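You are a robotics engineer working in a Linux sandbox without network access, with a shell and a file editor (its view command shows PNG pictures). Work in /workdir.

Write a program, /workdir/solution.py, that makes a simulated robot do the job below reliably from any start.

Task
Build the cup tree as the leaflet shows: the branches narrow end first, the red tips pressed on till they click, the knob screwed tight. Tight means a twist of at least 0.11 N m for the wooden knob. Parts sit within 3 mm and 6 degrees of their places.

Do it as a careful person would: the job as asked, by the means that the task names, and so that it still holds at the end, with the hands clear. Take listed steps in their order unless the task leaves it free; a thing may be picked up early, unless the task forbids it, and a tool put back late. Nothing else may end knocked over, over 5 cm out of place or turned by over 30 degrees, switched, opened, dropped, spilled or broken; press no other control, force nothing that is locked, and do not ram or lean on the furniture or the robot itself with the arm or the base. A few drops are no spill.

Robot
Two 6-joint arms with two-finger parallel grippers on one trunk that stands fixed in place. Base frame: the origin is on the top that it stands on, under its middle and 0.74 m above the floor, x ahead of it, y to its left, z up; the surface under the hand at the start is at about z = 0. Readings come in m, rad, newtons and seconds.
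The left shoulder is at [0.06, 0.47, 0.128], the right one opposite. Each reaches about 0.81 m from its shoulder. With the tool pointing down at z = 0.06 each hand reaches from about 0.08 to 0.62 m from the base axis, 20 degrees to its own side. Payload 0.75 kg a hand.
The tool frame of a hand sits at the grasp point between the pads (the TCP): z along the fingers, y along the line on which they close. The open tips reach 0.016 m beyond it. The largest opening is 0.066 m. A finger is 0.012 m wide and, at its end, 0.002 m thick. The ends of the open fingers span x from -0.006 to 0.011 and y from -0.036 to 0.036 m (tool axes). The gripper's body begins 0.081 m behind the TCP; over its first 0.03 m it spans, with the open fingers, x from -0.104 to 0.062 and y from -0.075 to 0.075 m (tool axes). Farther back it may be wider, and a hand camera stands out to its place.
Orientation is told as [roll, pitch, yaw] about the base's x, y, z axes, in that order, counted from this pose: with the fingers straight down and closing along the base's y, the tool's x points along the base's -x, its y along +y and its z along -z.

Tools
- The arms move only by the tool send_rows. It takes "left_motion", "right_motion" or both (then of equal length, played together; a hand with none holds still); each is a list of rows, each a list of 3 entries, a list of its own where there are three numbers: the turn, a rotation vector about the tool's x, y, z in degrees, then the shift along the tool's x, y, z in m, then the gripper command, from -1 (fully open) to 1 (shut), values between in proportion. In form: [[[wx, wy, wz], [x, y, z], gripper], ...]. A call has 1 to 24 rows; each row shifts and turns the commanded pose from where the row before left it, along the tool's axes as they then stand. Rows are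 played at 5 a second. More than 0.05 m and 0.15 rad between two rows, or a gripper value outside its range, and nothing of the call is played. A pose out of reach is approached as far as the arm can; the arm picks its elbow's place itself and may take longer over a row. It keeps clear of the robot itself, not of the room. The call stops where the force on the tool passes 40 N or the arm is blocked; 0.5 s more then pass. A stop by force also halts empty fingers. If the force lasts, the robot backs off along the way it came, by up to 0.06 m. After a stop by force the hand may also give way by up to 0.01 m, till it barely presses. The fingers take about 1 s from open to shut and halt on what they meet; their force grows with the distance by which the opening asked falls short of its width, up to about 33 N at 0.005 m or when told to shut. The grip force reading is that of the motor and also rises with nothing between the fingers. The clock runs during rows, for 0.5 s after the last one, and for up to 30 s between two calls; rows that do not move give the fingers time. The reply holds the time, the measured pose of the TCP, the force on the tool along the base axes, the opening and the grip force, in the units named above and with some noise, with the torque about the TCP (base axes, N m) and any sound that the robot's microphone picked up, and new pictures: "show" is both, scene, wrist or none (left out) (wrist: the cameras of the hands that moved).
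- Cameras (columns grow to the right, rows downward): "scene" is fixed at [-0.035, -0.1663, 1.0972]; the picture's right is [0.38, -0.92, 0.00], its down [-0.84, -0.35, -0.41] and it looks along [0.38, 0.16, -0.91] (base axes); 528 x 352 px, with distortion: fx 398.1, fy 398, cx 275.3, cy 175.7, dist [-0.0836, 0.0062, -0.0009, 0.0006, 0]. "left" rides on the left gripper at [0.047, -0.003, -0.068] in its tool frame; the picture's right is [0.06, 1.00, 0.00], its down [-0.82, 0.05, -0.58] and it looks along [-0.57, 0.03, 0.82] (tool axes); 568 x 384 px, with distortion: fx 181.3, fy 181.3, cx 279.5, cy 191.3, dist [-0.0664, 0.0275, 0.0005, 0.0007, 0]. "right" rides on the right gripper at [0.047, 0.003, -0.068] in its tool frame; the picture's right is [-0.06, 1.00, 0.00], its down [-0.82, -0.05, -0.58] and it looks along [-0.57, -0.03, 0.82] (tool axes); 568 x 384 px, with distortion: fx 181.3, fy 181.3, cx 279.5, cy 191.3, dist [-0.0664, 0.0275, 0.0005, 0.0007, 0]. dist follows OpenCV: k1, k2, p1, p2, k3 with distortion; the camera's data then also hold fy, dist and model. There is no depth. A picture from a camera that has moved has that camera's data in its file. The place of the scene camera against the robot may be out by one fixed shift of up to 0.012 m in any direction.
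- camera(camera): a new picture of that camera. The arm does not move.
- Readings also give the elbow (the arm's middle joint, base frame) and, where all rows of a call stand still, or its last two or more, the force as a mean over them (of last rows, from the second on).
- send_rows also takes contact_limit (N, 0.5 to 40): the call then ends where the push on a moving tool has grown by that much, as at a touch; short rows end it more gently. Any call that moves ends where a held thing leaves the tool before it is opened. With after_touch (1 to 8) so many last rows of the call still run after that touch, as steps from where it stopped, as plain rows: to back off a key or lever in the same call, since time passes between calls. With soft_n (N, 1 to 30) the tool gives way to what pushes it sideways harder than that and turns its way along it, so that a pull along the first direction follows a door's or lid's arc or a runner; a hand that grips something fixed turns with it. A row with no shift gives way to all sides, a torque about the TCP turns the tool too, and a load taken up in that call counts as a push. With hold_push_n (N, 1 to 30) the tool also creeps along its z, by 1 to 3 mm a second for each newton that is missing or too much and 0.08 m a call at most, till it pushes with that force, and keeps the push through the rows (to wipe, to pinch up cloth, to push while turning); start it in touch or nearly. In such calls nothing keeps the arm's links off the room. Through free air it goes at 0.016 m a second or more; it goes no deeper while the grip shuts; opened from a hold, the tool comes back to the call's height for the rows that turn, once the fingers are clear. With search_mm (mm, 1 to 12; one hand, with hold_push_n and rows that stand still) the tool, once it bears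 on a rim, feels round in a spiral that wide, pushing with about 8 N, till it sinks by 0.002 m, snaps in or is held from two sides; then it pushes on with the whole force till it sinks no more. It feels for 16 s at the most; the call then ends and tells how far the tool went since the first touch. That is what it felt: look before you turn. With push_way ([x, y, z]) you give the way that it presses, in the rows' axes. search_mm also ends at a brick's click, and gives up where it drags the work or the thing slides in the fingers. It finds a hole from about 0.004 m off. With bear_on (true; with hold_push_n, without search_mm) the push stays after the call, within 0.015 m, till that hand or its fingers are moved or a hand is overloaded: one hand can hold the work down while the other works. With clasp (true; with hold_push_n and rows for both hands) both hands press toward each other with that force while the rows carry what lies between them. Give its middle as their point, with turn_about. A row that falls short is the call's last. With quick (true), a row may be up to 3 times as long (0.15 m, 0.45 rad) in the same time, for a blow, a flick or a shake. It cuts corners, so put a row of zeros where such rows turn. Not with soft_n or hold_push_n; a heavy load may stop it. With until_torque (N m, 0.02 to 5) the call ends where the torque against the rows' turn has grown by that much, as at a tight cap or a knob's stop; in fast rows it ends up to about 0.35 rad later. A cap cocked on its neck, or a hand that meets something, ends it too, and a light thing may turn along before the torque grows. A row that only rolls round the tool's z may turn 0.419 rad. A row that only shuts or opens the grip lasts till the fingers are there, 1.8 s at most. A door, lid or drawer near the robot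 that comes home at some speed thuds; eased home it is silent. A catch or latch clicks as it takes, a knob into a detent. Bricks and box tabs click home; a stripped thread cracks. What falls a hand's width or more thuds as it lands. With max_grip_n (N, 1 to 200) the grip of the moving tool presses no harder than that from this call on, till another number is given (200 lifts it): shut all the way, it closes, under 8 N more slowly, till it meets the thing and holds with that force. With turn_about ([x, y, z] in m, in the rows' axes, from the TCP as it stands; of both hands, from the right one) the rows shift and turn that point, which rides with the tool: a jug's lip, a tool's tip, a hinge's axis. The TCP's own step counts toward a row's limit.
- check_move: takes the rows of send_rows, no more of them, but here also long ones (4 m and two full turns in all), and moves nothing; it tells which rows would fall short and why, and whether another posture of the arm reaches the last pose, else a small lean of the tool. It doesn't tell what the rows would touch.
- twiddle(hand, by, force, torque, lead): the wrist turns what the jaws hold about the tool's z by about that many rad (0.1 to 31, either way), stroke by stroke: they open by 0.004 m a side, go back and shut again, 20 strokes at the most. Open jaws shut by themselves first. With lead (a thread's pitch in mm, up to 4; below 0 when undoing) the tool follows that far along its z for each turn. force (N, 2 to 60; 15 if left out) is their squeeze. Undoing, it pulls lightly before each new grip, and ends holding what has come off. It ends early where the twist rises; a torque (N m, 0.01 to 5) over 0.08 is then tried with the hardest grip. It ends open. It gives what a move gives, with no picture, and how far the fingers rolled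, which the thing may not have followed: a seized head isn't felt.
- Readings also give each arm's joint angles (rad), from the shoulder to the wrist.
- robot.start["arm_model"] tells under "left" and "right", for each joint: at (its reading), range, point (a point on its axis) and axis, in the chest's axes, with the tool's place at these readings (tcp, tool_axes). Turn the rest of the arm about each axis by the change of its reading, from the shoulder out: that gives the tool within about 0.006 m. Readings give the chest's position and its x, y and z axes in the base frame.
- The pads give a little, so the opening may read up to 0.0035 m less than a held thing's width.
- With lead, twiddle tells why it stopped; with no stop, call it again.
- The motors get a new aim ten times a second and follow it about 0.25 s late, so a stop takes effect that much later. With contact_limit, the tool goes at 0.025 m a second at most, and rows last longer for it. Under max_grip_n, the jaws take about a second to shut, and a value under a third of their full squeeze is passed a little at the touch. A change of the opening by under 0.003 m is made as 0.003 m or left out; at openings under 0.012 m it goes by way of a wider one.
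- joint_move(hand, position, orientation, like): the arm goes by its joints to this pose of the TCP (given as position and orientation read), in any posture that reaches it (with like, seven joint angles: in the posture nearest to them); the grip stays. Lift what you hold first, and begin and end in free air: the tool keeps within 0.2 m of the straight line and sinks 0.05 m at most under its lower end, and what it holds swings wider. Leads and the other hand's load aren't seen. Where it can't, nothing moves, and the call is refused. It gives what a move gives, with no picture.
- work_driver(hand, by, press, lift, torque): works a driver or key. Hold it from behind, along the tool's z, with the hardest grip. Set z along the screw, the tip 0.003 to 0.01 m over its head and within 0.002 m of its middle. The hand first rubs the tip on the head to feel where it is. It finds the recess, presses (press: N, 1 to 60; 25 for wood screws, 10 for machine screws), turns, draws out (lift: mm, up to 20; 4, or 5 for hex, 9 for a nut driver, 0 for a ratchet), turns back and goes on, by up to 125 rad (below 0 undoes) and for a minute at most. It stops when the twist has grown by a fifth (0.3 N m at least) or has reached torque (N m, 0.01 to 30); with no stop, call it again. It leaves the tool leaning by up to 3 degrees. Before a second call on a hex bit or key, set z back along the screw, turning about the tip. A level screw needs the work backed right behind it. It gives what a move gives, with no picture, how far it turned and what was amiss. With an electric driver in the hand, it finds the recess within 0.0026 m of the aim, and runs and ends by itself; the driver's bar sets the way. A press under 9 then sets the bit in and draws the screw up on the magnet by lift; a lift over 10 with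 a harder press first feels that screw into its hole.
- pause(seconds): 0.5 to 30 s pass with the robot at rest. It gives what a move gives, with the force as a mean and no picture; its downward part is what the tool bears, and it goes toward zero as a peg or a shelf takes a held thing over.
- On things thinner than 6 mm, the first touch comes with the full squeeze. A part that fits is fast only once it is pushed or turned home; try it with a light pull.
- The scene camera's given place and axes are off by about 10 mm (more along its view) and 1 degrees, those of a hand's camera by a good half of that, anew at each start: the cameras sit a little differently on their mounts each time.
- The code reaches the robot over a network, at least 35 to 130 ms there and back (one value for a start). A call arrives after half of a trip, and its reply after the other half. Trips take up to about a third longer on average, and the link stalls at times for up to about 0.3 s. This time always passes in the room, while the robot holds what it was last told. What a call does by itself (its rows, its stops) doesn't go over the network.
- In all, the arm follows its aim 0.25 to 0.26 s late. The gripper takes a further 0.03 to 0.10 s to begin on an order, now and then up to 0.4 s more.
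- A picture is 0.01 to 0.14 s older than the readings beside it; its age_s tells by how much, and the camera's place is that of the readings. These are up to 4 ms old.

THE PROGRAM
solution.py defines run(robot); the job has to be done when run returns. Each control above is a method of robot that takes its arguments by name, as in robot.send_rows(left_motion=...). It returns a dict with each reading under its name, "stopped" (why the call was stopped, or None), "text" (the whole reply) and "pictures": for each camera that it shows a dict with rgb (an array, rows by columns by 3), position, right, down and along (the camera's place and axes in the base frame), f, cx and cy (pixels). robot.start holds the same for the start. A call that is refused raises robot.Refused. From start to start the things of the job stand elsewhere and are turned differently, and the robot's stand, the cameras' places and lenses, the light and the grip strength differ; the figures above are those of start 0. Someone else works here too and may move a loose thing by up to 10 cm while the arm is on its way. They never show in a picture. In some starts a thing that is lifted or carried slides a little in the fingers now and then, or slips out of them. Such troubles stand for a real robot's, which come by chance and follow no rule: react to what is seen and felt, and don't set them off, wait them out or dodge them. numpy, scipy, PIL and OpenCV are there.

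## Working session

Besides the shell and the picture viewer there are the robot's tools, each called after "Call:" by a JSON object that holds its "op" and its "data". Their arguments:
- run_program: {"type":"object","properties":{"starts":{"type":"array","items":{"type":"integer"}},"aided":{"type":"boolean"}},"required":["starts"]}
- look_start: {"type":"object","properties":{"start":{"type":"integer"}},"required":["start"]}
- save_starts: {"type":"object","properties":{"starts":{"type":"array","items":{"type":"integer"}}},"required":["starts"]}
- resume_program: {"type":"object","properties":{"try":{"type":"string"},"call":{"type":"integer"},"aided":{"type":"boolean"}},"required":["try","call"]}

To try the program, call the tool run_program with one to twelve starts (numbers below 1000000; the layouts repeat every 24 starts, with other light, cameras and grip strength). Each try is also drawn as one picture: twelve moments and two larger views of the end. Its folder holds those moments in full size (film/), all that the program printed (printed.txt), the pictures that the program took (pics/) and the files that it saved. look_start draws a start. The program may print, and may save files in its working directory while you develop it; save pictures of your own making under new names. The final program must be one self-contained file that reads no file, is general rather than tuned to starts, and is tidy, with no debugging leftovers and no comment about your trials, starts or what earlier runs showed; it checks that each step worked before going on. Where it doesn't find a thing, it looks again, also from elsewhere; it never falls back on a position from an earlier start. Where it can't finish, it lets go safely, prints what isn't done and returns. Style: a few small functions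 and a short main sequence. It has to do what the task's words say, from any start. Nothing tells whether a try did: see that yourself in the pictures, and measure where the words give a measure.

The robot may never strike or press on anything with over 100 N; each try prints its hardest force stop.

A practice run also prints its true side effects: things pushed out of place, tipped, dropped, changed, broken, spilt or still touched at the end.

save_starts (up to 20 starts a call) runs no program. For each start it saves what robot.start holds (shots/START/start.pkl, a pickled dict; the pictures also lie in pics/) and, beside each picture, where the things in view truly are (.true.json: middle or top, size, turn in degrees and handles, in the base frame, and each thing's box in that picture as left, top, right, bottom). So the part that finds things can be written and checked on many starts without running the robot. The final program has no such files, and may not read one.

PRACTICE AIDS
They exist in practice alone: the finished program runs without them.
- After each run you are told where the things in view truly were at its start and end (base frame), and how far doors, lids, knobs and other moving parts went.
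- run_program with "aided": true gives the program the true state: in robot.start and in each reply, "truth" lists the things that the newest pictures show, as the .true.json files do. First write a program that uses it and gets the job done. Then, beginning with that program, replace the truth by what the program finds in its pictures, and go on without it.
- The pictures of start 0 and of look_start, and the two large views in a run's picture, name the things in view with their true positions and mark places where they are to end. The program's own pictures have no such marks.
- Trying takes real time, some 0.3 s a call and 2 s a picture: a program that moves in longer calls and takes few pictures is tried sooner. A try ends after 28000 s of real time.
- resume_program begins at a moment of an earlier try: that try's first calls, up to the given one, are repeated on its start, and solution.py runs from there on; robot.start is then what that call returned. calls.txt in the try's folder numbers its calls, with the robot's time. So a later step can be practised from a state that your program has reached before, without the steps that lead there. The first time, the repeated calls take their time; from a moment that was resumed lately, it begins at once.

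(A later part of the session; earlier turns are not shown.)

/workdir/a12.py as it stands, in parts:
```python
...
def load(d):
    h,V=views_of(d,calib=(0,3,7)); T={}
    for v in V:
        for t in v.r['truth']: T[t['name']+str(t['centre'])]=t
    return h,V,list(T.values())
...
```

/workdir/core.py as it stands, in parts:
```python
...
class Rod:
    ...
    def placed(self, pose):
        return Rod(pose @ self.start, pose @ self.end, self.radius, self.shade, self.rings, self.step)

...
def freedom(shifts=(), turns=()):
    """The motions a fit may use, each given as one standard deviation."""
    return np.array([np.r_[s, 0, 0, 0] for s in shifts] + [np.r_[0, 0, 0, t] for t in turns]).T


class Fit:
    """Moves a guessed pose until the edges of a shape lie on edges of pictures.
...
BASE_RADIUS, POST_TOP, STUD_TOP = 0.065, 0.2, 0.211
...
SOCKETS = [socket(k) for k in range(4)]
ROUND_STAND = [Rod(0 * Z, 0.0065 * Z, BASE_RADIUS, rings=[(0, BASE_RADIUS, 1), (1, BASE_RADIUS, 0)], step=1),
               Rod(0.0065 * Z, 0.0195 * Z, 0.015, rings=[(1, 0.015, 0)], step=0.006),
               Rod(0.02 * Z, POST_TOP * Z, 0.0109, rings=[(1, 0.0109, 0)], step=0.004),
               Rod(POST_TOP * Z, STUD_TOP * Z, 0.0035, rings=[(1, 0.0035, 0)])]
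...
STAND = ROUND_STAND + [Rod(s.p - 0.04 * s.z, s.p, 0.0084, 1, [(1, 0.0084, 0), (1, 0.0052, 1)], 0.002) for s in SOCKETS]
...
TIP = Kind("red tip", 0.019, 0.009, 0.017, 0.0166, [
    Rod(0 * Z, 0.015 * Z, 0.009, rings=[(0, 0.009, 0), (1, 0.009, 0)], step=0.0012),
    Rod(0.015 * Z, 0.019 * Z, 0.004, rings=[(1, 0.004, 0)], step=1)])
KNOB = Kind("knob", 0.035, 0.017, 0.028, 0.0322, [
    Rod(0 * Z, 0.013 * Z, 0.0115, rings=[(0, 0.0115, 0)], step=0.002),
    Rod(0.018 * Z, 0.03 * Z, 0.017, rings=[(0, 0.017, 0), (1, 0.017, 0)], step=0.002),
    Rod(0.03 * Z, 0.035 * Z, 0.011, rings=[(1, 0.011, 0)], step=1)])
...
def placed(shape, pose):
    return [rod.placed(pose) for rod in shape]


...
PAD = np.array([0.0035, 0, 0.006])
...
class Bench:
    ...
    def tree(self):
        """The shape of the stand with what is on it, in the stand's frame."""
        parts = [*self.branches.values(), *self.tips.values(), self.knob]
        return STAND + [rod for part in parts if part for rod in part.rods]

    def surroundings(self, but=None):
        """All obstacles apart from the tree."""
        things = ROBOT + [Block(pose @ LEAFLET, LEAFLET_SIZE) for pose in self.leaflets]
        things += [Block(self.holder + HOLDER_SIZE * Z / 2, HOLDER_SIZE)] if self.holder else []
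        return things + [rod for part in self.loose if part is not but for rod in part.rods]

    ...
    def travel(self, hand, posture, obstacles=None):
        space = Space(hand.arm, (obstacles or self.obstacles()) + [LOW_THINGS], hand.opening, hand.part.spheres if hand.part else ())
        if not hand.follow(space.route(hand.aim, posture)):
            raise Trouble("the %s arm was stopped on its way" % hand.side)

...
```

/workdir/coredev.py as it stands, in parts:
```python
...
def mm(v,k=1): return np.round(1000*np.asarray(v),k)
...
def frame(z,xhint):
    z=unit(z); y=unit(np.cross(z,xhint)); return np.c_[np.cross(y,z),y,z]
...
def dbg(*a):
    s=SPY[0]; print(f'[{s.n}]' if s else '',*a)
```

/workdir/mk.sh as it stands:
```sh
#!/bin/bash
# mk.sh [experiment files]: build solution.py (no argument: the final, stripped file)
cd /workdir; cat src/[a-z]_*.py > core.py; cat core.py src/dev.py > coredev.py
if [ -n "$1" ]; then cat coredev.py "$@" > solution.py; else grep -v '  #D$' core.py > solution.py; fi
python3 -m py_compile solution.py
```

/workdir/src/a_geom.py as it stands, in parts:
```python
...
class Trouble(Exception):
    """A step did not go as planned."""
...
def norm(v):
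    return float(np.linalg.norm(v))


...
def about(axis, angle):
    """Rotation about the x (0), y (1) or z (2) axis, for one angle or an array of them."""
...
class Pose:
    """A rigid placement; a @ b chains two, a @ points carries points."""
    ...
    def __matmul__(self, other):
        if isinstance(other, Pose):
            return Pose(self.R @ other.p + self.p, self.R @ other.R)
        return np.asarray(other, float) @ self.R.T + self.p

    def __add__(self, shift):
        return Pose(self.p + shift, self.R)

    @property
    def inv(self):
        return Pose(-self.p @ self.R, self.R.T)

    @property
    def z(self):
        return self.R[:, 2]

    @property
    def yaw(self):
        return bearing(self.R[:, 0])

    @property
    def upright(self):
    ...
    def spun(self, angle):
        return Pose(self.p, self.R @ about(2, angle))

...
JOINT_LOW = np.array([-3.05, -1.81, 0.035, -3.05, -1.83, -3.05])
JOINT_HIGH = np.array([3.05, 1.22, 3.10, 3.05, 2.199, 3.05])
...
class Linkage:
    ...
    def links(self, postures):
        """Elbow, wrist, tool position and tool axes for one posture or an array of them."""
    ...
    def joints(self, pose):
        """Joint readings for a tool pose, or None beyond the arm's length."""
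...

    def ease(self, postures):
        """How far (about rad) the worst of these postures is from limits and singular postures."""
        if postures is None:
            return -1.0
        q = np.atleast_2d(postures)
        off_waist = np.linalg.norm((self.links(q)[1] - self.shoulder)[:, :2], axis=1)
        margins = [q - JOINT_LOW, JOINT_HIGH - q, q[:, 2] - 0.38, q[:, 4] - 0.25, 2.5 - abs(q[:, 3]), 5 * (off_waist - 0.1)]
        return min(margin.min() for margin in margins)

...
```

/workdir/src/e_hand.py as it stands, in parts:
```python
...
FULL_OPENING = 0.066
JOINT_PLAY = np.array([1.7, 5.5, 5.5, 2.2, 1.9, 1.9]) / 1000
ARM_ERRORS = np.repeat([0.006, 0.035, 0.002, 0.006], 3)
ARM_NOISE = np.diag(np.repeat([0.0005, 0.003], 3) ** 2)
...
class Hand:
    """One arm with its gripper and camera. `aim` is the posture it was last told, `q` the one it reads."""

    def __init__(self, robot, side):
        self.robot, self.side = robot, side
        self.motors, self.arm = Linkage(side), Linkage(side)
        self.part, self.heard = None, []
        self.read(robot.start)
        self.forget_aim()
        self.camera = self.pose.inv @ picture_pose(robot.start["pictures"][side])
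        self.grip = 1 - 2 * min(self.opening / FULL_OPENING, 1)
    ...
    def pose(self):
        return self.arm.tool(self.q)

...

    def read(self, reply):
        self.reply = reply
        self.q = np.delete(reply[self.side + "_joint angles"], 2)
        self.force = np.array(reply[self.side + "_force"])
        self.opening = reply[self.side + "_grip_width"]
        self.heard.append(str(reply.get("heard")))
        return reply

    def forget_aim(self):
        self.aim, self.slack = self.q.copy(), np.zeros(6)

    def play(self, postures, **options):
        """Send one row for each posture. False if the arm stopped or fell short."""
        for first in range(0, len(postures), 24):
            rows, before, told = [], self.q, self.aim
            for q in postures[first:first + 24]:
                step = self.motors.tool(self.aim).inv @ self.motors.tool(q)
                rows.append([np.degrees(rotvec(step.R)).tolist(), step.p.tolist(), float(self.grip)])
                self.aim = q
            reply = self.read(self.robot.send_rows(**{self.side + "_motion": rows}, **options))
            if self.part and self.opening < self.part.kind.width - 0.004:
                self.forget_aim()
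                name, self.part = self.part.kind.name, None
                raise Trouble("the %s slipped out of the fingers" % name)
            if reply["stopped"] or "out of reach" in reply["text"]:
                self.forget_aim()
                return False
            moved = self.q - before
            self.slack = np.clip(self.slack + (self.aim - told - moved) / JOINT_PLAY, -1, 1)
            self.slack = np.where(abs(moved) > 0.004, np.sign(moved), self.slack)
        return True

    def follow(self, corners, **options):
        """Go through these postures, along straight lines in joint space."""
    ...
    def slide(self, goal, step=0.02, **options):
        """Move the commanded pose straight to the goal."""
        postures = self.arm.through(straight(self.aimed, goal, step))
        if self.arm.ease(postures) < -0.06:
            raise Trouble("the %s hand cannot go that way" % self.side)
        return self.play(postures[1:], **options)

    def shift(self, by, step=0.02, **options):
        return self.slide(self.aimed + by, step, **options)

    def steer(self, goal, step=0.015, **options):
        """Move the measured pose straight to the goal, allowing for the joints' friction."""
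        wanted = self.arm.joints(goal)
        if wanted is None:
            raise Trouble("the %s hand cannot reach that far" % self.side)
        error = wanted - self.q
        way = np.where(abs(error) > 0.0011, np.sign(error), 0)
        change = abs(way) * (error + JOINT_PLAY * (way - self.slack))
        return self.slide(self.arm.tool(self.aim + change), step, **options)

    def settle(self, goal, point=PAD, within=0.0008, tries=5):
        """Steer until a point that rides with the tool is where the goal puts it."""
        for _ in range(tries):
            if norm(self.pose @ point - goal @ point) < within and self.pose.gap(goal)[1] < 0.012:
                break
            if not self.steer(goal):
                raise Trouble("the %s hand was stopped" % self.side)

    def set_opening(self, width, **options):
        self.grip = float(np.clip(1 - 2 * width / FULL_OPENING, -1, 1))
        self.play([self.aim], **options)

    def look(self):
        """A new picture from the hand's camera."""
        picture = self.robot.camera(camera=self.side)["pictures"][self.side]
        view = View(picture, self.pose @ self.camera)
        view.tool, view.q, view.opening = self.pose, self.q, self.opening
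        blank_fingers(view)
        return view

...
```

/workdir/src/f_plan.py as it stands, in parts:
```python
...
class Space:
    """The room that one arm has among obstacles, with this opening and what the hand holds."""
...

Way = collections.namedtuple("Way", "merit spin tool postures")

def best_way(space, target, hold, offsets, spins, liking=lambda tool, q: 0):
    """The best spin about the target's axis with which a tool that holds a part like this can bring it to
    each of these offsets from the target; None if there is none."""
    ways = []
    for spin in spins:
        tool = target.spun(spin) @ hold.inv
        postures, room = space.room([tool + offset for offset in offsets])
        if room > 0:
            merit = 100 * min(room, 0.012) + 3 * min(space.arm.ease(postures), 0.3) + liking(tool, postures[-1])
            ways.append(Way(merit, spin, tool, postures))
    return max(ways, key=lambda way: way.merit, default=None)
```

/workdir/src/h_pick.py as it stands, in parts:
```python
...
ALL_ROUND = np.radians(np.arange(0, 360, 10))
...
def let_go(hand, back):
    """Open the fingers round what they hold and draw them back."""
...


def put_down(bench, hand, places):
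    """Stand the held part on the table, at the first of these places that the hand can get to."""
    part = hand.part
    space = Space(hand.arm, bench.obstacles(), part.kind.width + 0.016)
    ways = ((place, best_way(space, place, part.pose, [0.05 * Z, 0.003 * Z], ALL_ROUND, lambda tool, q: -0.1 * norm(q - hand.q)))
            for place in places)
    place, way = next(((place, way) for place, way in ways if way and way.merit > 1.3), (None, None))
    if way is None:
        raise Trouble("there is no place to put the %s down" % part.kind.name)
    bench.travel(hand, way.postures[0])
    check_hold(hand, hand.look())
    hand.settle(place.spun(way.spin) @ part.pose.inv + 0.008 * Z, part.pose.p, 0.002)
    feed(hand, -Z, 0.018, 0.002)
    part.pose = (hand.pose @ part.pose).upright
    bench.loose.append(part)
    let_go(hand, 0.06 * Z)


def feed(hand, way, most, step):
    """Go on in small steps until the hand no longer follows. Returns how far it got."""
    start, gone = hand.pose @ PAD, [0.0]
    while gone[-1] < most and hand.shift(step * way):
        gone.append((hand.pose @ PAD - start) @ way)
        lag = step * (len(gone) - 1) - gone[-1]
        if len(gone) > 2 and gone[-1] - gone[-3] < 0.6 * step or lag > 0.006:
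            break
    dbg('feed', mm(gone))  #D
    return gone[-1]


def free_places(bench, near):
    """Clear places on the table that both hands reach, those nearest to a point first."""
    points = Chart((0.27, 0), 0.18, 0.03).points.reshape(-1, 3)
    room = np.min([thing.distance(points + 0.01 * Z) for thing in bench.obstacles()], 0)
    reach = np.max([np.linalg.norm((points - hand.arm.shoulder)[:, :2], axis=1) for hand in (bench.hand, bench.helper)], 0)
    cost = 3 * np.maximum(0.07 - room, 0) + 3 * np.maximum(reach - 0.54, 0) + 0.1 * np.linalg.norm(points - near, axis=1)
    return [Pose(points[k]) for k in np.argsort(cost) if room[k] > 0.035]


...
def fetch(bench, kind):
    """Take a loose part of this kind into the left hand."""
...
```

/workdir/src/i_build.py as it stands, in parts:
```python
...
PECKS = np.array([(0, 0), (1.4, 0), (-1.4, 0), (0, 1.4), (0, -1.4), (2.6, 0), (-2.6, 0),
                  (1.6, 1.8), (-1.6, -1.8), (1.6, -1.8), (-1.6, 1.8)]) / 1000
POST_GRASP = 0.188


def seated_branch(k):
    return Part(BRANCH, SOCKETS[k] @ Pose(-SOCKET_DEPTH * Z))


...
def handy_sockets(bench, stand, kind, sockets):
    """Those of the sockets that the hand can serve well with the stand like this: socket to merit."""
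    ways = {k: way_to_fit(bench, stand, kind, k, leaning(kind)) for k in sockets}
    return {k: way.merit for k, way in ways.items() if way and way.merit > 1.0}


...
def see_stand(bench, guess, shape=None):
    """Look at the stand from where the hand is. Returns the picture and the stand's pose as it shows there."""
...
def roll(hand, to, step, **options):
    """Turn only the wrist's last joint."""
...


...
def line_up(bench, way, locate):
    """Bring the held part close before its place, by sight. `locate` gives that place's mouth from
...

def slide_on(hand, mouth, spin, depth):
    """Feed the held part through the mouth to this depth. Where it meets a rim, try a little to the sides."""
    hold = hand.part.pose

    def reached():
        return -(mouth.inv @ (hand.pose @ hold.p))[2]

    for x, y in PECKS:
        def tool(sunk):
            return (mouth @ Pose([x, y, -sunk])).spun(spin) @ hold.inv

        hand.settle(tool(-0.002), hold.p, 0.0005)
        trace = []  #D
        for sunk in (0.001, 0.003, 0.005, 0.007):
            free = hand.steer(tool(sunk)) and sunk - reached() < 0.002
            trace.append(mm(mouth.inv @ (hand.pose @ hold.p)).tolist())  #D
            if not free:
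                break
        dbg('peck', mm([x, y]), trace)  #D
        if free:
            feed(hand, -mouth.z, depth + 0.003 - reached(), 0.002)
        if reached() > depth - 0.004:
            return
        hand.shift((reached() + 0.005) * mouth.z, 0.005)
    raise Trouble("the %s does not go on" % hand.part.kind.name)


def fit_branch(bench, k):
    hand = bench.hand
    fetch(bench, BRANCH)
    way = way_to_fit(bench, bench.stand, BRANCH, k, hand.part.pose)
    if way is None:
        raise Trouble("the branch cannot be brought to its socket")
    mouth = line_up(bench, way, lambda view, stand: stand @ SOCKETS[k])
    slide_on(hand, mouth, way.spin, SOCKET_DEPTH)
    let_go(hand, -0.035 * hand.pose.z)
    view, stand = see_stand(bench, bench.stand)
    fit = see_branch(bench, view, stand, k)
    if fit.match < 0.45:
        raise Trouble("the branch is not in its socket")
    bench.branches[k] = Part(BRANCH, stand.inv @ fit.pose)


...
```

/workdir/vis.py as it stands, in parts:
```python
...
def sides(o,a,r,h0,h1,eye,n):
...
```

Call:
{"op": "run_program", "data": {"starts": [5]}}

```text
start 5: the program ran to its end; ended at 215 s after 132 calls; force stops 0; side effects: none; picture: runs/021_start5/film.png
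truly, at the start (base frame, m): cup tree stand middle [0.191, 0.123, 0.106], turned 175.0 degrees; steel branch middle [0.157, 0.319, 0.051], turned -85.0 degrees; steel branch middle [0.203, 0.323, 0.051], turned -85.0 degrees; steel branch middle [0.249, 0.328, 0.051], turned -85.0 degrees; steel branch middle [0.295, 0.332, 0.051], turned -85.0 degrees; red tip cap middle [0.337, 0.015, 0.01], turned -32.0 degrees; red tip cap middle [0.164, 0.241, 0.01], turned 109.0 degrees; red tip cap middle [0.302, 0.262, 0.01], turned -39.0 degrees; red tip cap middle [0.377, 0.189, 0.01], turned -21.0 degrees; wooden knob middle [0.498, -0.004, 0.018], turned 32.0 degrees; wooden branch holder middle [0.226, 0.325, 0.012], turned 5.0 degrees; white rack base middle [0.275, -0.5, 0.02], turned -90.0 degrees; leaflet middle [0.579, -0.5, 0.133], turned -90.0 degrees; leaflet middle [0.564, 0.272, 0.133], turned -93.0 degrees; long bright tube middle [0.272, -0.23, 0.022], turned -90.0 degrees; black side rail middle [0.33, -0.24, 0.017], turned 0.0 degrees
truly, at the end (base frame, m): cup tree stand middle [0.191, 0.123, 0.106], turned 175.0 degrees; steel branch middle [0.157, 0.319, 0.051], turned -85.0 degrees; steel branch middle [0.203, 0.323, 0.051], turned -85.0 degrees; steel branch middle [0.249, 0.328, 0.051], turned -85.0 degrees; steel branch middle [0.295, 0.332, 0.051], turned -85.0 degrees; red tip cap middle [0.337, 0.015, 0.01], turned -32.0 degrees; red tip cap middle [0.164, 0.241, 0.01], turned 109.0 degrees; red tip cap middle [0.302, 0.262, 0.01], turned -39.0 degrees; red tip cap middle [0.377, 0.189, 0.01], turned -21.0 degrees; wooden knob middle [0.498, -0.004, 0.018], turned 32.0 degrees; wooden branch holder middle [0.226, 0.325, 0.012], turned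 5.0 degrees; white rack base middle [0.275, -0.5, 0.02], turned -90.0 degrees; leaflet middle [0.564, 0.272, 0.133], turned -93.0 degrees; leaflet middle [0.579, -0.5, 0.133], turned -90.0 degrees; long bright tube middle [0.272, -0.23, 0.022], turned -90.0 degrees; black side rail middle [0.33, -0.24, 0.017], turned 0.0 degrees
half [ 3.  12.5  6.   2.5  3.5  3.5] [ 4.5 11.5  5.   1.   2.5  5. ] [ 2.  12.8 -6.   3.5  4.  -2. ]
(1, -1, 0.75, -0.5, 0) [ 1.4  0.7 -4.2] [1.02 0.71 1.34] [1.06 0.81 1.34] [2.  4.3 2.4 2.  1.7 1.7]
(1.3, -1.1, 0.9, -0.7, 0.5, -0.3, 0) [ 1.1  0.9 -3.4] [0.89 0.22 1.7 ] [0.94 0.23 2.11] [1.9 4.3 2.4 1.7 1.  1.5]
(0.9, -0.9, 0) [ 1.1  0.8 -3.1] [0.92 0.73 1.3 ] [1.2  0.82 1.38] [2.2 3.6 2.6 2.2 2.  2.1]
(0.9, -0.9, 0.9, -0.9, 0.6, -0.6, 0) [ 0.4  1.2 -3.7] [1.02 0.52 1.35] [1.34 0.69 1.57] [2.  3.4 2.5 1.6 1.8 1.3]
same [[-0.2  0.2 -0.3 -0.3 -0.1 -0.6  0.6  0.3  0.6  0.3  1.4  0.7]
 [-0.2  0.1  0.6  0.5  0.4  1.1  1.   1.1  0.7  1.1  0.2  1.1]
 [-2.4 -3.4 -3.1 -3.4 -3.2 -3.1 -3.3 -2.5 -2.7 -2.5 -3.  -2.8]]
half [-1.   7.   7.   4.5  4.5 -1.5] [5.5 7.  7.  0.  2.5 3.5] [ 2.   8.3 -6.   3.5  4.  -2. ]
(1, -1, 0.75, -0.5, 0) [ 0.1  2.2 -2.3] [1.03 0.66 1.58] [0.92 0.55 1.29] [1.6 2.3 3.8 1.9 1.8 2.6]
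(1.3, -1.1, 0.9, -0.7, 0.5, -0.3, 0) [-0.7  2.6 -2.7] [0.72 0.56 0.92] [0.67 0.64 0.87] [1.5 1.9 3.  2.3 1.8 2.5]
(0.9, -0.9, 0) [-1.   2.7 -3. ] [0.86 0.78 1.58] [1.1  0.81 1.83] [2.6 1.7 3.8 3.5 2.5 3.7]
(0.9, -0.9, 0.9, -0.9, 0.6, -0.6, 0) [-1.5  1.9 -3.2] [0.65 0.82 1.88] [0.68 0.94 1.8 ] [2.  2.8 2.9 2.7 1.8 4.7]
same [[-0.8 -1.2 -1.5 -1.8 -1.5 -1.5 -1.9 -1.7 -1.9 -2.  -1.5 -0.8]
 [ 2.4  1.9  1.7  1.4  1.6  1.6  1.6  1.8  1.7  1.7  2.5  1.9]
 [-2.6 -2.3 -2.3 -2.2 -2.2 -2.2 -2.6 -1.9 -1.9 -1.6 -0.   0.5]]
```

```bash
cd /workdir && python3 - <<'E'
import re
s=open('src/a_geom.py').read()
s=s.replace('''        off_waist = np.linalg.norm((self.links(q)[1] - self.shoulder)[:, :2], axis=1)
        margins = [q - JOINT_LOW, JOINT_HIGH - q, q[:, 2] - 0.38, q[:, 4] - 0.25, 2.5 - abs(q[:, 3]), 5 * (off_waist - 0.1)]
''','''        wrist = self.links(q)[1] - self.shoulder
        margins = [q - JOINT_LOW, JOINT_HIGH - q, q[:, 2] - 0.3, q[:, 4] - 0.25, 2.5 - abs(q[:, 3]),
                   5 * (np.hypot(*wrist.T[:2]) - 0.1), 10 * (0.604 - np.linalg.norm(wrist, axis=1))]
''')
s=s.replace('''    def ease(self''','''    def torques(self, q, point, force):
        """The joint torques that put this force on a point that rides with the tool."""
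        return np.array([(self.tool(q + 1e-5 * e) @ point - self.tool(q) @ point) @ force for e in np.eye(6)]) / 1e-5

    def ease(self''')
open('src/a_geom.py','w').write(s)

s=open('src/e_hand.py').read()
s=s.replace("JOINT_PLAY = np.array([1.7, 5.5, 5.5, 2.2, 1.9, 1.9]) / 1000\n","")
s=s.replace('''    """One arm with its gripper and camera. `aim` is the posture it was last told, `q` the one it reads."""''','''    """One arm with its gripper and camera. `aim` is the posture it was last told, `q` the one it reads.
    A joint rests `sag` short of its aim, give or take the `band` within which its friction holds it."""''')
s=s.replace('''    def read(self, reply):''','''    @property
    def band(self):
        reach = norm((self.arm.links(self.q)[1] - self.arm.shoulder)[:2])
        return np.array([2.2, 3.5 + 19 * reach, 5.5, 2.5, 3, 2.2]) / 1000

    def read(self, reply):''')
s=s.replace("self.aim, self.slack = self.q.copy(), np.zeros(6)","self.aim, self.sag = self.q.copy(), np.zeros(6)")
s=s.replace("def play(self, postures, **options):","def play(self, postures, touching=False, **options):")
s=s.replace("rows, before, told = [], self.q, self.aim","rows, before = [], self.q")
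a=s.index("            moved = self.q - before"); b=s.index("        return True\n\n    def follow")
s=s[:a]+'''            if not touching:
                moved, lag, band = self.q - before, self.aim - self.q, self.band
                trust = np.interp(abs(moved), [0.0015, 0.003, 0.03], [0, 0.5, 1])
                self.sag = np.clip(self.sag + trust * (lag - band * np.sign(moved) - self.sag), lag - band, lag + band)
'''+s[b:]
a=s.index("    def steer("); b=s.index("    def settle(")
s=s[:a]+'''    def posture_for(self, goal):
        posture = self.arm.joints(goal)
        if posture is None:
            raise Trouble("the %s hand cannot reach that far" % self.side)
        return posture

    def steer(self, goal, step=0.015, **options):
        """Move the measured pose straight to the goal, allowing for the joints' sag and friction."""
        wanted = self.posture_for(goal)
        way = np.where(abs(wanted - self.q) > 0.0011, np.sign(wanted - self.q), 0)
        return self.slide(self.arm.tool(wanted + self.sag + self.band * way), step, **options)

    def nudge(self, goal, shake=0.9):
        """A small step in touch with something. The joints are shaken loose, so that the hand yields to it."""
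        aim, swing = self.posture_for(goal) + self.sag, shake * self.band * [1, 1, -1, 1, 1, -1]
        return self.play([aim + share * swing for share in (1, -1, 1, -0.8, 0)], touching=True)

'''+s[b:]
s=s.replace("tries=5):","tries=6):")
open('src/e_hand.py','w').write(s)

s=open('src/f_plan.py').read()
s=s.replace('"merit spin tool postures"','"merit spin tool postures roomy"')
s=s.replace('''            merit = 100 * min(room, 0.012) + 3 * min(space.arm.ease(postures), 0.3) + liking(tool, postures[-1])
            ways.append(Way(merit, spin, tool, postures))
''','''            ease = space.arm.ease(postures)
            merit = 100 * min(room, 0.012) + 4 * min(ease, 0.3) + liking(tool, postures[-1])
            ways.append(Way(merit, spin, tool, postures, room > 0.005 and ease > 0.15))
''')
open('src/f_plan.py','w').write(s)

s=open('src/h_pick.py').read()
a=s.index("def feed("); b=s.index("def free_places")
s=s[:a]+'''def feed(hand, way, most):
    """Go on gently from where the hand is, until it has gone this far or no longer follows."""
    start, gone = hand.pose, [0.0]
    for asked in np.arange(0.003, most + 0.006, 0.003):
        going = hand.nudge(start + asked * way)
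        gone.append((hand.pose @ PAD - start @ PAD) @ way)
        dbg('  feed', mm(asked), mm(gone[-1]), mm((hand.pose @ hand.part.pose.p - start @ hand.part.pose.p) @ (start.R @ hand.part.pose.R)) if hand.part else '', np.round(hand.force @ start.R, 1))  #D
        if not going or gone[-1] > most or asked - gone[-1] > 0.0045:
            break
    hand.nudge(start + gone[-1] * way, 0.5)


'''+s[b:]
s=s.replace("feed(hand, -Z, 0.018, 0.002)","feed(hand, -Z, 0.018)").replace("if way and way.merit > 1.3","if way and way.roomy")
open('src/h_pick.py','w').write(s)

s=open('src/i_build.py').read()
s=s.replace("if way and way.merit > 1.0}","if way and way.roomy and way.merit > 1.6}")
a=s.index("def slide_on("); b=s.index("def fit_branch")
s=s[:a]+'''def slide_on(hand, mouth, spin, depth):
    """Feed the held part through the mouth to this depth. Where it meets a rim, try a little to the sides."""
    hold = hand.part.pose

    def reached():
        return -(mouth.inv @ (hand.pose @ hold.p))[2]

    def tool(x, y, sunk):
        return (mouth @ Pose([x, y, -sunk])).spun(spin) @ hold.inv

    for x, y in PECKS:
        hand.settle(tool(x, y, -0.002), hold.p, 0.0006)
        trace = [mm(mouth.inv @ (hand.pose @ hold.p)).tolist()]  #D
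        for sunk in (0.001, 0.004):
            hand.steer(tool(x, y, sunk), touching=True)
            trace.append(mm(mouth.inv @ (hand.pose @ hold.p)).tolist())  #D
            if sunk - reached() > 0.002:
                break
        dbg('peck', mm([x, y]), trace, mm(hand.sag, 0))  #D
        feed(hand, -mouth.z, depth + 0.002 - reached())
        dbg('reached', mm(reached()))  #D
        if reached() > 0.007:
            return
        hand.steer(tool(x, y, -0.004), touching=True)
    raise Trouble("the %s does not go on" % hand.part.kind.name)


'''+s[b:]
s+='''    press_tip(bench, k)


def way_to_press(bench, stand, k, top):
    """The best way to press on the end of branch k with shut fingers. They press more steeply than the
    branch runs, which keeps the stand from tipping or sliding."""
    things = bench.surroundings() + placed(STAND, stand)
    things += [rod for j in range(4) if j != k for part in (bench.branches.get(j), bench.tips.get(j)) if part
               for rod in placed(part.rods, stand)]
    target = Pose(top, (stand @ SOCKETS[k]).R @ about(1, STEEPER))
    return best_way(Space(bench.hand.arm, things, 0), target, FINGER_END, np.outer([0.025, 0, -0.008], target.z), ALL_ROUND,
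                    lambda tool, q: 0.5 * tool.R[:, 0] @ target.R[:, 0])


def see_tip(bench, view, stand, k):
    """Fit the tip on branch k. The pose is in the base frame."""
    guess = stand @ bench.tips[k].pose
    free = freedom([0.002 * guess.R[:, 0], 0.002 * guess.R[:, 1], 0.002 * guess.z], 0.02 * guess.R.T[:2])
    fit = Fit([(view, TIP.shape, ())], guess, guess.p, free, (10, 4))
    dbg('tip', k, round(fit.match, 2), fit.count, mm((stand @ seated_branch(k).pose).inv @ fit.pose.p))  #D
    return fit


def press_tip(bench, k):
    hand = bench.hand
    top = bench.stand @ bench.tips[k].pose @ (TIP.length * Z)
    way = way_to_press(bench, bench.stand, k, top)
    if way is None:
        raise Trouble("the hand cannot press that tip")
    hand.set_opening(0)
    bench.travel(hand, way.postures[0])
    push, stand = way.tool.z, bench.stand
    for gap in (0.012, 0.004):
        hand.settle(way.tool + (top - way.tool @ FINGER_END.p) - gap * push, FINGER_END.p)
        view, stand = see_stand(bench, stand)
        top = see_tip(bench, view, stand, k).pose @ (TIP.length * Z) + 0.001 * (stand @ SOCKETS[k]).R[:, 0]
    hand.settle(way.tool + (top - way.tool @ FINGER_END.p) - 0.002 * push, FINGER_END.p)
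    feed(hand, push, 0.01)
    rest, start, hand.heard = hand.aim, hand.pose, []
    give = hand.arm.torques(hand.q, FINGER_END.p, push) / JOINT_STIFFNESS
    for newtons in range(10, 61, 5):
        going = hand.play([rest + newtons * give], touching=True)
        dbg('  press', newtons, mm((hand.pose @ FINGER_END.p - start @ FINGER_END.p) @ (stand @ SOCKETS[k]).R), np.round(hand.force @ (stand @ SOCKETS[k]).R, 1), hand.heard[-1])  #D
        if not going or any("snap" in sound for sound in hand.heard):
            break
    hand.look()  #D
    hand.play([rest], touching=True)
    hand.slide(start + -0.025 * push)
    view, stand = see_stand(bench, stand)
    see_tip(bench, view, stand, k)
'''
s=s.replace("POST_GRASP = 0.188\n","POST_GRASP = 0.188\nSTEEPER = np.radians(16)\nFINGER_END = Pose([0.004, 0, 0.017], about(1, np.pi))\nJOINT_STIFFNESS = np.array([200, 200, 200, 40, 20, 20])\n")
open('src/i_build.py','w').write(s)
E
cat > src/j_knob.py <<'E'


# ------------------------------------------------------------------ the knob

THREAD_PITCH, STROKE = 0.00125, 2.8


def screw_knob(bench):
    hand = bench.hand
    fetch(bench, KNOB)
    things = bench.surroundings() + placed(bench.tree[len(ROUND_STAND):], bench.stand)
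    way = best_way(Space(hand.arm, things, 0.05), bench.stand @ Pose(STUD_TOP * Z), hand.part.pose, [0.02 * Z, -0.012 * Z],
                   ALL_ROUND, lambda tool, q: -0.2 * abs(q[5] - 2.0))
    if way is None:
        raise Trouble("the knob cannot be brought to the post")
    mouth = line_up(bench, way, lambda view, stand: Pose(stand @ (STUD_TOP * Z), bench.stand.R))
    hold = hand.part.pose
    hand.settle((mouth + 0.002 * Z).spun(way.spin) @ hold.inv, hold.p, 0.0006)

    def state(word):  #D
        dbg(word, mm(mouth.inv @ (hand.pose @ hold.p)), np.round(hand.force, 1), hand.reply['left_wrist_torque'], round(hand.q[5], 2), round(hand.aim[5], 2))  #D

    state('above')  #D
    feed(hand, -Z, 0.008)
    state('fed')  #D
    hand.nudge(hand.pose + -0.002 * Z)
    for _ in range(12):
        going = roll(hand, -STROKE, 0.3, touching=True, until_torque=0.12)
        state('stroke')  #D
        if not going:
            break
        part = hand.part
        hand.part = None
        hand.set_opening(0.046)
        hand.shift(-0.001 * Z)
        roll(hand, STROKE, 0.4)
        hand.set_opening(0)
        hand.part = part
    for _ in range(12):
        roll(hand, hand.aim[5] - 0.04, 0.04, touching=True)
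        state('slow')  #D
    let_go(hand, 0.04 * Z)
    hand.look()  #D
E
cat >> src/z_main.py <<'E'
    screw_knob(bench)
E
./mk.sh ex/main.py
```

```text
(no output)
```

Call:
{"op": "run_program", "data": {"starts": [0]}}

```text
start 0: the program ran to its end; ended at 296 s after 268 calls; force stops 0; side effects: mt arm3 is still touched; picture: runs/022_start0/film.png
truly, at the start (base frame, m): cup tree stand middle [0.225, 0.172, 0.106], turned 104.0 degrees; steel branch middle [0.273, 0.353, 0.051], turned -75.0 degrees; steel branch middle [0.317, 0.364, 0.051], turned -75.0 degrees; steel branch middle [0.362, 0.376, 0.051], turned -75.0 degrees; steel branch middle [0.406, 0.387, 0.051], turned -75.0 degrees; red tip cap middle [0.368, 0.09, 0.01], turned -108.0 degrees; red tip cap middle [0.308, 0.031, 0.01], turned 145.0 degrees; red tip cap middle [0.056, 0.196, 0.01], turned -175.0 degrees; red tip cap middle [0.048, 0.132, 0.01], turned -134.0 degrees; wooden knob middle [0.386, 0.262, 0.018], turned 137.0 degrees; wooden branch holder middle [0.34, 0.37, 0.012], turned 15.0 degrees; white rack base middle [0.275, -0.5, 0.02], turned -90.0 degrees; leaflet middle [0.584, 0.253, 0.133], turned -90.0 degrees; leaflet middle [0.579, -0.5, 0.133], turned -90.0 degrees; long bright tube middle [0.272, -0.23, 0.022], turned -90.0 degrees; teal locking strip middle [0.382, -0.265, 0.007], turned 0.0 degrees
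truly, at the end (base frame, m): cup tree stand middle [0.226, 0.172, 0.106], turned 103.0 degrees; steel branch middle [0.177, 0.161, 0.171], turned 132.0 degrees; steel branch middle [0.311, 0.366, 0.051], turned -75.0 degrees; steel branch middle [0.215, 0.22, 0.116], turned 35.0 degrees; steel branch middle [0.293, 0.184, 0.197], turned -55.0 degrees; red tip cap middle [0.368, 0.09, 0.01], turned -108.0 degrees; red tip cap middle [0.308, 0.031, 0.01], turned 145.0 degrees; red tip cap middle [0.056, 0.196, 0.01], turned -175.0 degrees; red tip cap middle [0.048, 0.132, 0.01], turned -134.0 degrees; wooden knob middle [0.386, 0.262, 0.018], turned 137.0 degrees; wooden branch holder middle [0.333, 0.371, 0.012], turned 15.0 degrees; leaflet middle [0.584, 0.253, 0.133], turned -90.0 degrees; white rack base middle [0.275, -0.5, 0.02], turned -90.0 degrees; leaflet middle [0.579, -0.5, 0.133], turned -90.0 degrees; long bright tube middle [0.272, -0.23, 0.022], turned -90.0 degrees; teal locking strip middle [0.382, -0.265, 0.007], turned 0.0 degrees
.  -0.8] [-3.  -1.5 -1.6]
[189] reached 2.5
[198] peck [ 0.  -1.4] [[0.9, -1.7, 2.6], [-0.2, -0.5, -0.0], [0.3, -0.6, -3.1]] [ -0. -11.  -5.   8.   6.   1.]
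[199]   feed 3.0 1.7 [ 0.4 -1.3 -1.7] [-6.6 -9.9 -7.7]
[200]   feed 6.0 1.4 [ 1.  -1.9 -1.4] [ -8.8  -9.2 -11. ]
[201] reached 4.0
[210] peck [2.6 0. ] [[2.5, -0.8, 1.8], [2.1, -0.7, -1.6], [1.9, -0.1, -4.5]] [ -1. -10.  -1.   6.   3.   3.]
[211]   feed 3.0 0.4 [ 1.8 -2.1 -0.4] [-5.9 -9.1 -9.9]
[212]   feed 6.0 0.1 [ 2.7 -1.6 -0.1] [-2.4 -2.5 -3.9]
[213] reached 3.8
[222] peck [-2.6  0. ] [[-2.3, 0.2, 2.2], [-2.8, 0.8, -2.0], [-2.7, 1.4, -4.7]] [ -0. -10.  -1.   7.   4.  -1.]
[223]   feed 3.0 0.3 [ 1.6 -1.4 -0.3] [ -6.6  -8.2 -10. ]
[224]   feed 6.0 0.5 [ 2.2 -1.6 -0.4] [-4.4 -3.5 -5.2]
[225] reached 4.0
[232] peck [1.6 1.8] [[1.6, 1.8, 1.6], [1.0, 1.3, -1.1], [1.3, 1.3, -3.9]] [ -1. -10.   1.   7.   3.   0.]
[233]   feed 3.0 1.2 [ 1.5 -1.  -1.2] [-4.9 -6.  -6.9]
[234]   feed 6.0 1.0 [ 3.4 -1.5 -1. ] [-5.  -4.6 -6.8]
[235] reached 4.8
[243] peck [-1.6 -1.8] [[-1.4, -2.6, 2.2], [-0.6, -1.1, 1.3]] [-1. -7. -8. 10.  5. -0.]
[244]   feed 3.0 1.9 [-0.7 -1.  -1.9] [-1.6 -1.6 -1.2]
[245]   feed 6.0 4.9 [ 0.  -1.6 -4.9] [-4.5 -6.  -6. ]
[246]   feed 9.0 6.8 [ 1.7 -3.1 -6.8] [-6.1 -9.2 -7.4]
[247]   feed 12.0 6.1 [ 2.4 -3.  -6.1] [-5.8 -6.  -7.3]
[248] reached 3.1
[255] peck [ 1.6 -1.8] [[2.1, -2.0, 1.9], [1.6, -2.5, -0.4], [2.4, -2.2, -2.9]] [ -2. -12.  -2.  10.   5.  -2.]
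[256]   feed 3.0 2.1 [ 2.1 -0.7 -2.1] [-5.7 -9.4 -7.5]
[257]   feed 6.0 2.1 [ 2.6 -0.4 -2.1] [-4.3 -4.6 -5.1]
[258]   feed 9.0 2.1 [ 2.3 -0.3 -2.1] [-4.1 -3.4 -7. ]
[259] reached 3.2
[264] peck [-1.6  1.8] [[-1.4, 2.1, 2.4], [-1.7, 2.9, -1.1], [-2.2, 3.4, -3.9]] [  1. -12.  -3.  10.  -0.   2.]
[265]   feed 3.0 0.4 [ 1.3 -2.2 -0.4] [-3.9 -4.1 -3.6]
[266]   feed 6.0 0.7 [ 1.5 -2.1 -0.7] [-6.5 -8.  -9.8]
[267] reached 3.1
Traceback (most recent call last):
  File "solution.py", line 1551, in run
    try: _run(robot)
         ~~~~^^^^^^^
  File "solution.py", line 1491, in run
    fit_branch(bench, next_socket(bench, BRANCH, set(range(4)) - set(bench.branches)))
    ~~~~~~~~~~^^^^^^^^^^^^^^^^^^^^^^^^^^^^^^^^^^^^^^^^^^^^^^^^^^^^^^^^^^^^^^^^^^^^^^^^
  File "solution.py", line 1373, in fit_branch
    slide_on(hand, mouth, way.spin, SOCKET_DEPTH)
    ~~~~~~~~^^^^^^^^^^^^^^^^^^^^^^^^^^^^^^^^^^^^^
  File "solution.py", line 1363, in slide_on
    raise Trouble("the %s does not go on" % hand.part.kind.name)
<run_path>.Trouble: the branch does not go on
```

```bash
cd /workdir && grep -v " hold \| see " runs/022_start0/printed.txt | head -75 | cut -c1-150; python3 - <<'E'
import pickle
S=pickle.load(open('runs/022_start0/shots.pkl','rb')); print([(i,s[0]) for i,s in enumerate(S)][11:])
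E
```

```text
[23] calibrated 10 [  0.  -1.  -1. -34.  16.  14.] [225.8 175.1   0. ] 104.9
[23] branches [0.64, 0.61, 0.62, 0.62]
[23] found [('bra', 0.271, 0.356), ('bra', 0.316, 0.368), ('bra', 0.36, 0.38), ('bra', 0.404, 0.393), ('red', 0.058, 0.197), ('red', 0.049, 0.134), ('
[23] handy {0: 2.44, 1: 2.44, 3: 2.44}
[31] grip 0.0114 spin 330.0 2.39
[36] stand 0.7 319 [-0.1  1.8  1.2] [-0.7 -0.1 -0.1]
[40] stand 0.74 307 [-0.3  0.3  0.3] [-0.1  0.1 -0.3]
[47] stand 0.69 300 [0.5 0.  0.8] [-0.  -0.1  0. ]
[53] peck [0. 0.] [[0.1, -0.0, 2.4], [-1.2, -1.3, -2.4], [-1.7, -0.3, -4.7]] [-5. -1. -8. 11. 11. -2.]
[54]   feed 3.0 2.8 [ 0.1  0.5 -2.8] [ 3.5 -1.4 -0.8]
[55]   feed 6.0 5.6 [ 1.  -0.  -5.6] [ 2.   0.1 -0.3]
[56]   feed 9.0 8.5 [ 0.2  0.7 -8.5] [-4.   0.9 -0.5]
[57]   feed 12.0 11.1 [ -0.    0.4 -11.1] [-0.7  0.7 -2.1]
[58]   feed 15.0 14.5 [  0.1   0.4 -14.5] [-0.4  0.5 -1.4]
[59]   feed 18.0 17.4 [  0.4   0.3 -17.4] [-3.1  2.5 -2.7]
[60]   feed 21.0 19.2 [  0.4  -0.5 -19.1] [-1.9 -0.1 -8.1]
[61]   feed 24.0 20.6 [ -0.9  -1.6 -20.6] [ -5.9   0.9 -14.5]
[62] reached 24.9
[65] stand 0.68 371 [ 0.7 -0.3  1.6] [-0.6 -0.1 -0.9]
[65] branch 0 0.77 75 foot [ 0.7  0.1 -1.8] end [-5.3 -0.7 88. ]
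[65] handy {1: 2.44, 2: 1.84, 3: 2.44}
[74] grip 0.0112 spin 320.0 2.39
[79] stand 0.66 449 [-1.1 -1.1  3.1] [ 0.3 -0.7 -0.8]
[83] stand 0.66 440 [0.  0.1 0.4] [-0.1 -0.1  0. ]
[87] stand 0.66 434 [-0.3  0.  -0.4] [-0.  -0.  -0.1]
[90] peck [0. 0.] [[0.2, -0.4, 2.0], [0.6, -0.6, -0.6], [1.4, -0.6, -3.7]] [ -9. -16.  -7.  14.   1.  -8.]
[91]   feed 3.0 -0.2 [1.1 1.  0.2] [-0.7  2.2 -3.4]
[92]   feed 6.0 -0.2 [1.5 0.8 0.2] [-1.5  1.8 -5.8]
[93] reached 3.9
[100] peck [1.4 0. ] [[1.4, -0.0, 1.9], [2.1, -0.4, 0.3], [2.0, -0.6, -2.8]] [ -4. -16.  -8.  12.   2.  -7.]
[101]   feed 3.0 0.8 [ 0.8  1.3 -0.8] [-1.8  7.3 -2.8]
[102]   feed 6.0 0.7 [ 2.5  1.7 -0.7] [-0.8  8.3 -7.6]
[103] reached 3.8
[112] peck [-1.4  0. ] [[-1.3, -0.3, 2.3], [-1.4, -0.9, -0.8], [-0.6, -0.9, -3.0]] [ -7. -13.  -9.  13.   1. -11.]
[113]   feed 3.0 1.1 [ 0.6 -0.  -1.1] [-1.7  1.8 -0.1]
[114]   feed 6.0 2.1 [ 1.9 -0.4 -2.1] [-1.4  3.2 -5.1]
[115]   feed 9.0 6.4 [ 1.3  0.1 -6.4] [-0.4  4.4 -2.8]
[116]   feed 12.0 10.2 [  1.7  -0.1 -10.2] [-1.6  2.7 -0.8]
[117]   feed 15.0 14.1 [  1.4  -0.4 -14.1] [-1.   1.5  1. ]
[118]   feed 18.0 16.4 [  1.2   0.1 -16.4] [-1.9  2.8 -0.2]
[119]   feed 21.0 19.5 [  1.2  -0.1 -19.5] [-1.6 -1.8  1.9]
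[120]   feed 24.0 22.5 [  0.6  -0.2 -22.5] [-1.8  3.3 -0.6]
[121] reached 25.0
[124] stand 0.62 507 [0.6 0.2 2.9] [ 0.2 -0.7  0.2]
[124] branch 1 0.73 75 foot [ 0.8 -0.6 -2.2] end [-5.  -0.2 87.6]
[124] handy {2: 1.85, 3: 2.44}
[138] grip 0.0114 spin 330.0 2.38
[143] stand 0.71 469 [ 2.7 -0.3  4.8] [0.  0.4 0.6]
[147] stand 0.72 447 [ 0.1 -0.5 -0. ] [0.  0.1 0.1]
[149] stand 0.7 436 [-0.   0.2  0.2] [ 0.  -0.  -0.1]
[154] peck [0. 0.] [[0.2, -0.3, 1.6], [1.2, -0.4, 0.8], [-0.3, 0.1, -2.6]] [-1. -9. -5. 10.  6. -1.]
[155]   feed 3.0 1.9 [-1.  -0.3 -1.9] [-1.6 -2.1 -1.8]
[156]   feed 6.0 2.0 [-0.  -1.7 -2. ] [-5.7 -8.9 -9.6]
[157]   feed 9.0 2.4 [ 2.  -2.3 -2.3] [-3.7 -3.5 -4.7]
[158] reached 3.0
[162] peck [1.4 0. ] [[0.9, 0.1, 2.2], [1.2, 0.6, -0.6], [1.7, 0.5, -3.7]] [  1. -10.  -4.   8.   7.   1.]
[163]   feed 3.0 0.6 [-0.8 -0.8 -0.6] [-2.7 -3.5 -1.9]
[164]   feed 6.0 0.7 [ 1.2 -1.8 -0.7] [ -6.6  -7.6 -10.2]
[165] reached 3.6
[174] peck [-1.4  0. ] [[-0.8, -0.7, 0.6], [-1.3, 0.9, -0.7], [-1.7, 0.8, -3.5]] [ -1. -12.  -1.  10.   1.  -2.]
[175]   feed 3.0 1.4 [ 1.5 -1.7 -1.4] [-2.2 -1.9  0.2]
[176]   feed 6.0 0.8 [ 1.8 -1.7 -0.8] [-3.2 -4.  -5. ]
[177] reached 3.5
[186] peck [0.  1.4] [[0.1, 1.5, 2.1], [0.5, 0.9, -0.1], [0.1, 1.7, -3.7]] [  0. -12.  -3.   5.   5.  -4.]
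[187]   feed 3.0 0.5 [ 0.4 -0.3 -0.5] [-2.  -1.7 -1.3]
[188]   feed 6.0 0.8 [ 0.8 -1.  -0.8] [-3.  -1.5 -1.6]
[189] reached 2.5
[198] peck [ 0.  -1.4] [[0.9, -1.7, 2.6], [-0.2, -0.5, -0.0], [0.3, -0.6, -3.1]] [ -0. -11.  -5.   8.   6.   1.]
[199]   feed 3.0 1.7 [ 0.4 -1.3 -1.7] [-6.6 -9.9 -7.7]
[200]   feed 6.0 1.4 [ 1.  -1.9 -1.4] [ -8.8  -9.2 -11. ]
[201] reached 4.0
[210] peck [2.6 0. ] [[2.5, -0.8, 1.8], [2.1, -0.7, -1.6], [1.9, -0.1, -4.5]] [ -1. -10.  -1.   6.   3.   3.]
[211]   feed 3.0 0.4 [ 1.8 -2.1 -0.4] [-5.9 -9.1 -9.9]
[212]   feed 6.0 0.1 [ 2.7 -1.6 -0.1] [-2.4 -2.5 -3.9]
[213] reached 3.8
[(11, '#27'), (12, '#29'), (13, '#34'), (14, '#36'), (15, '#40'), (16, '#47'), (17, '#65'), (18, '#68'), (19, '#71'), (20, '#77'), (21, '#79'), (22, '#83'), (23, '#87'), (24, '#124'), (25, '#130'), (26, '#132'), (27, '#141'), (28, '#143'), (29, '#147'), (30, '#149')]
```

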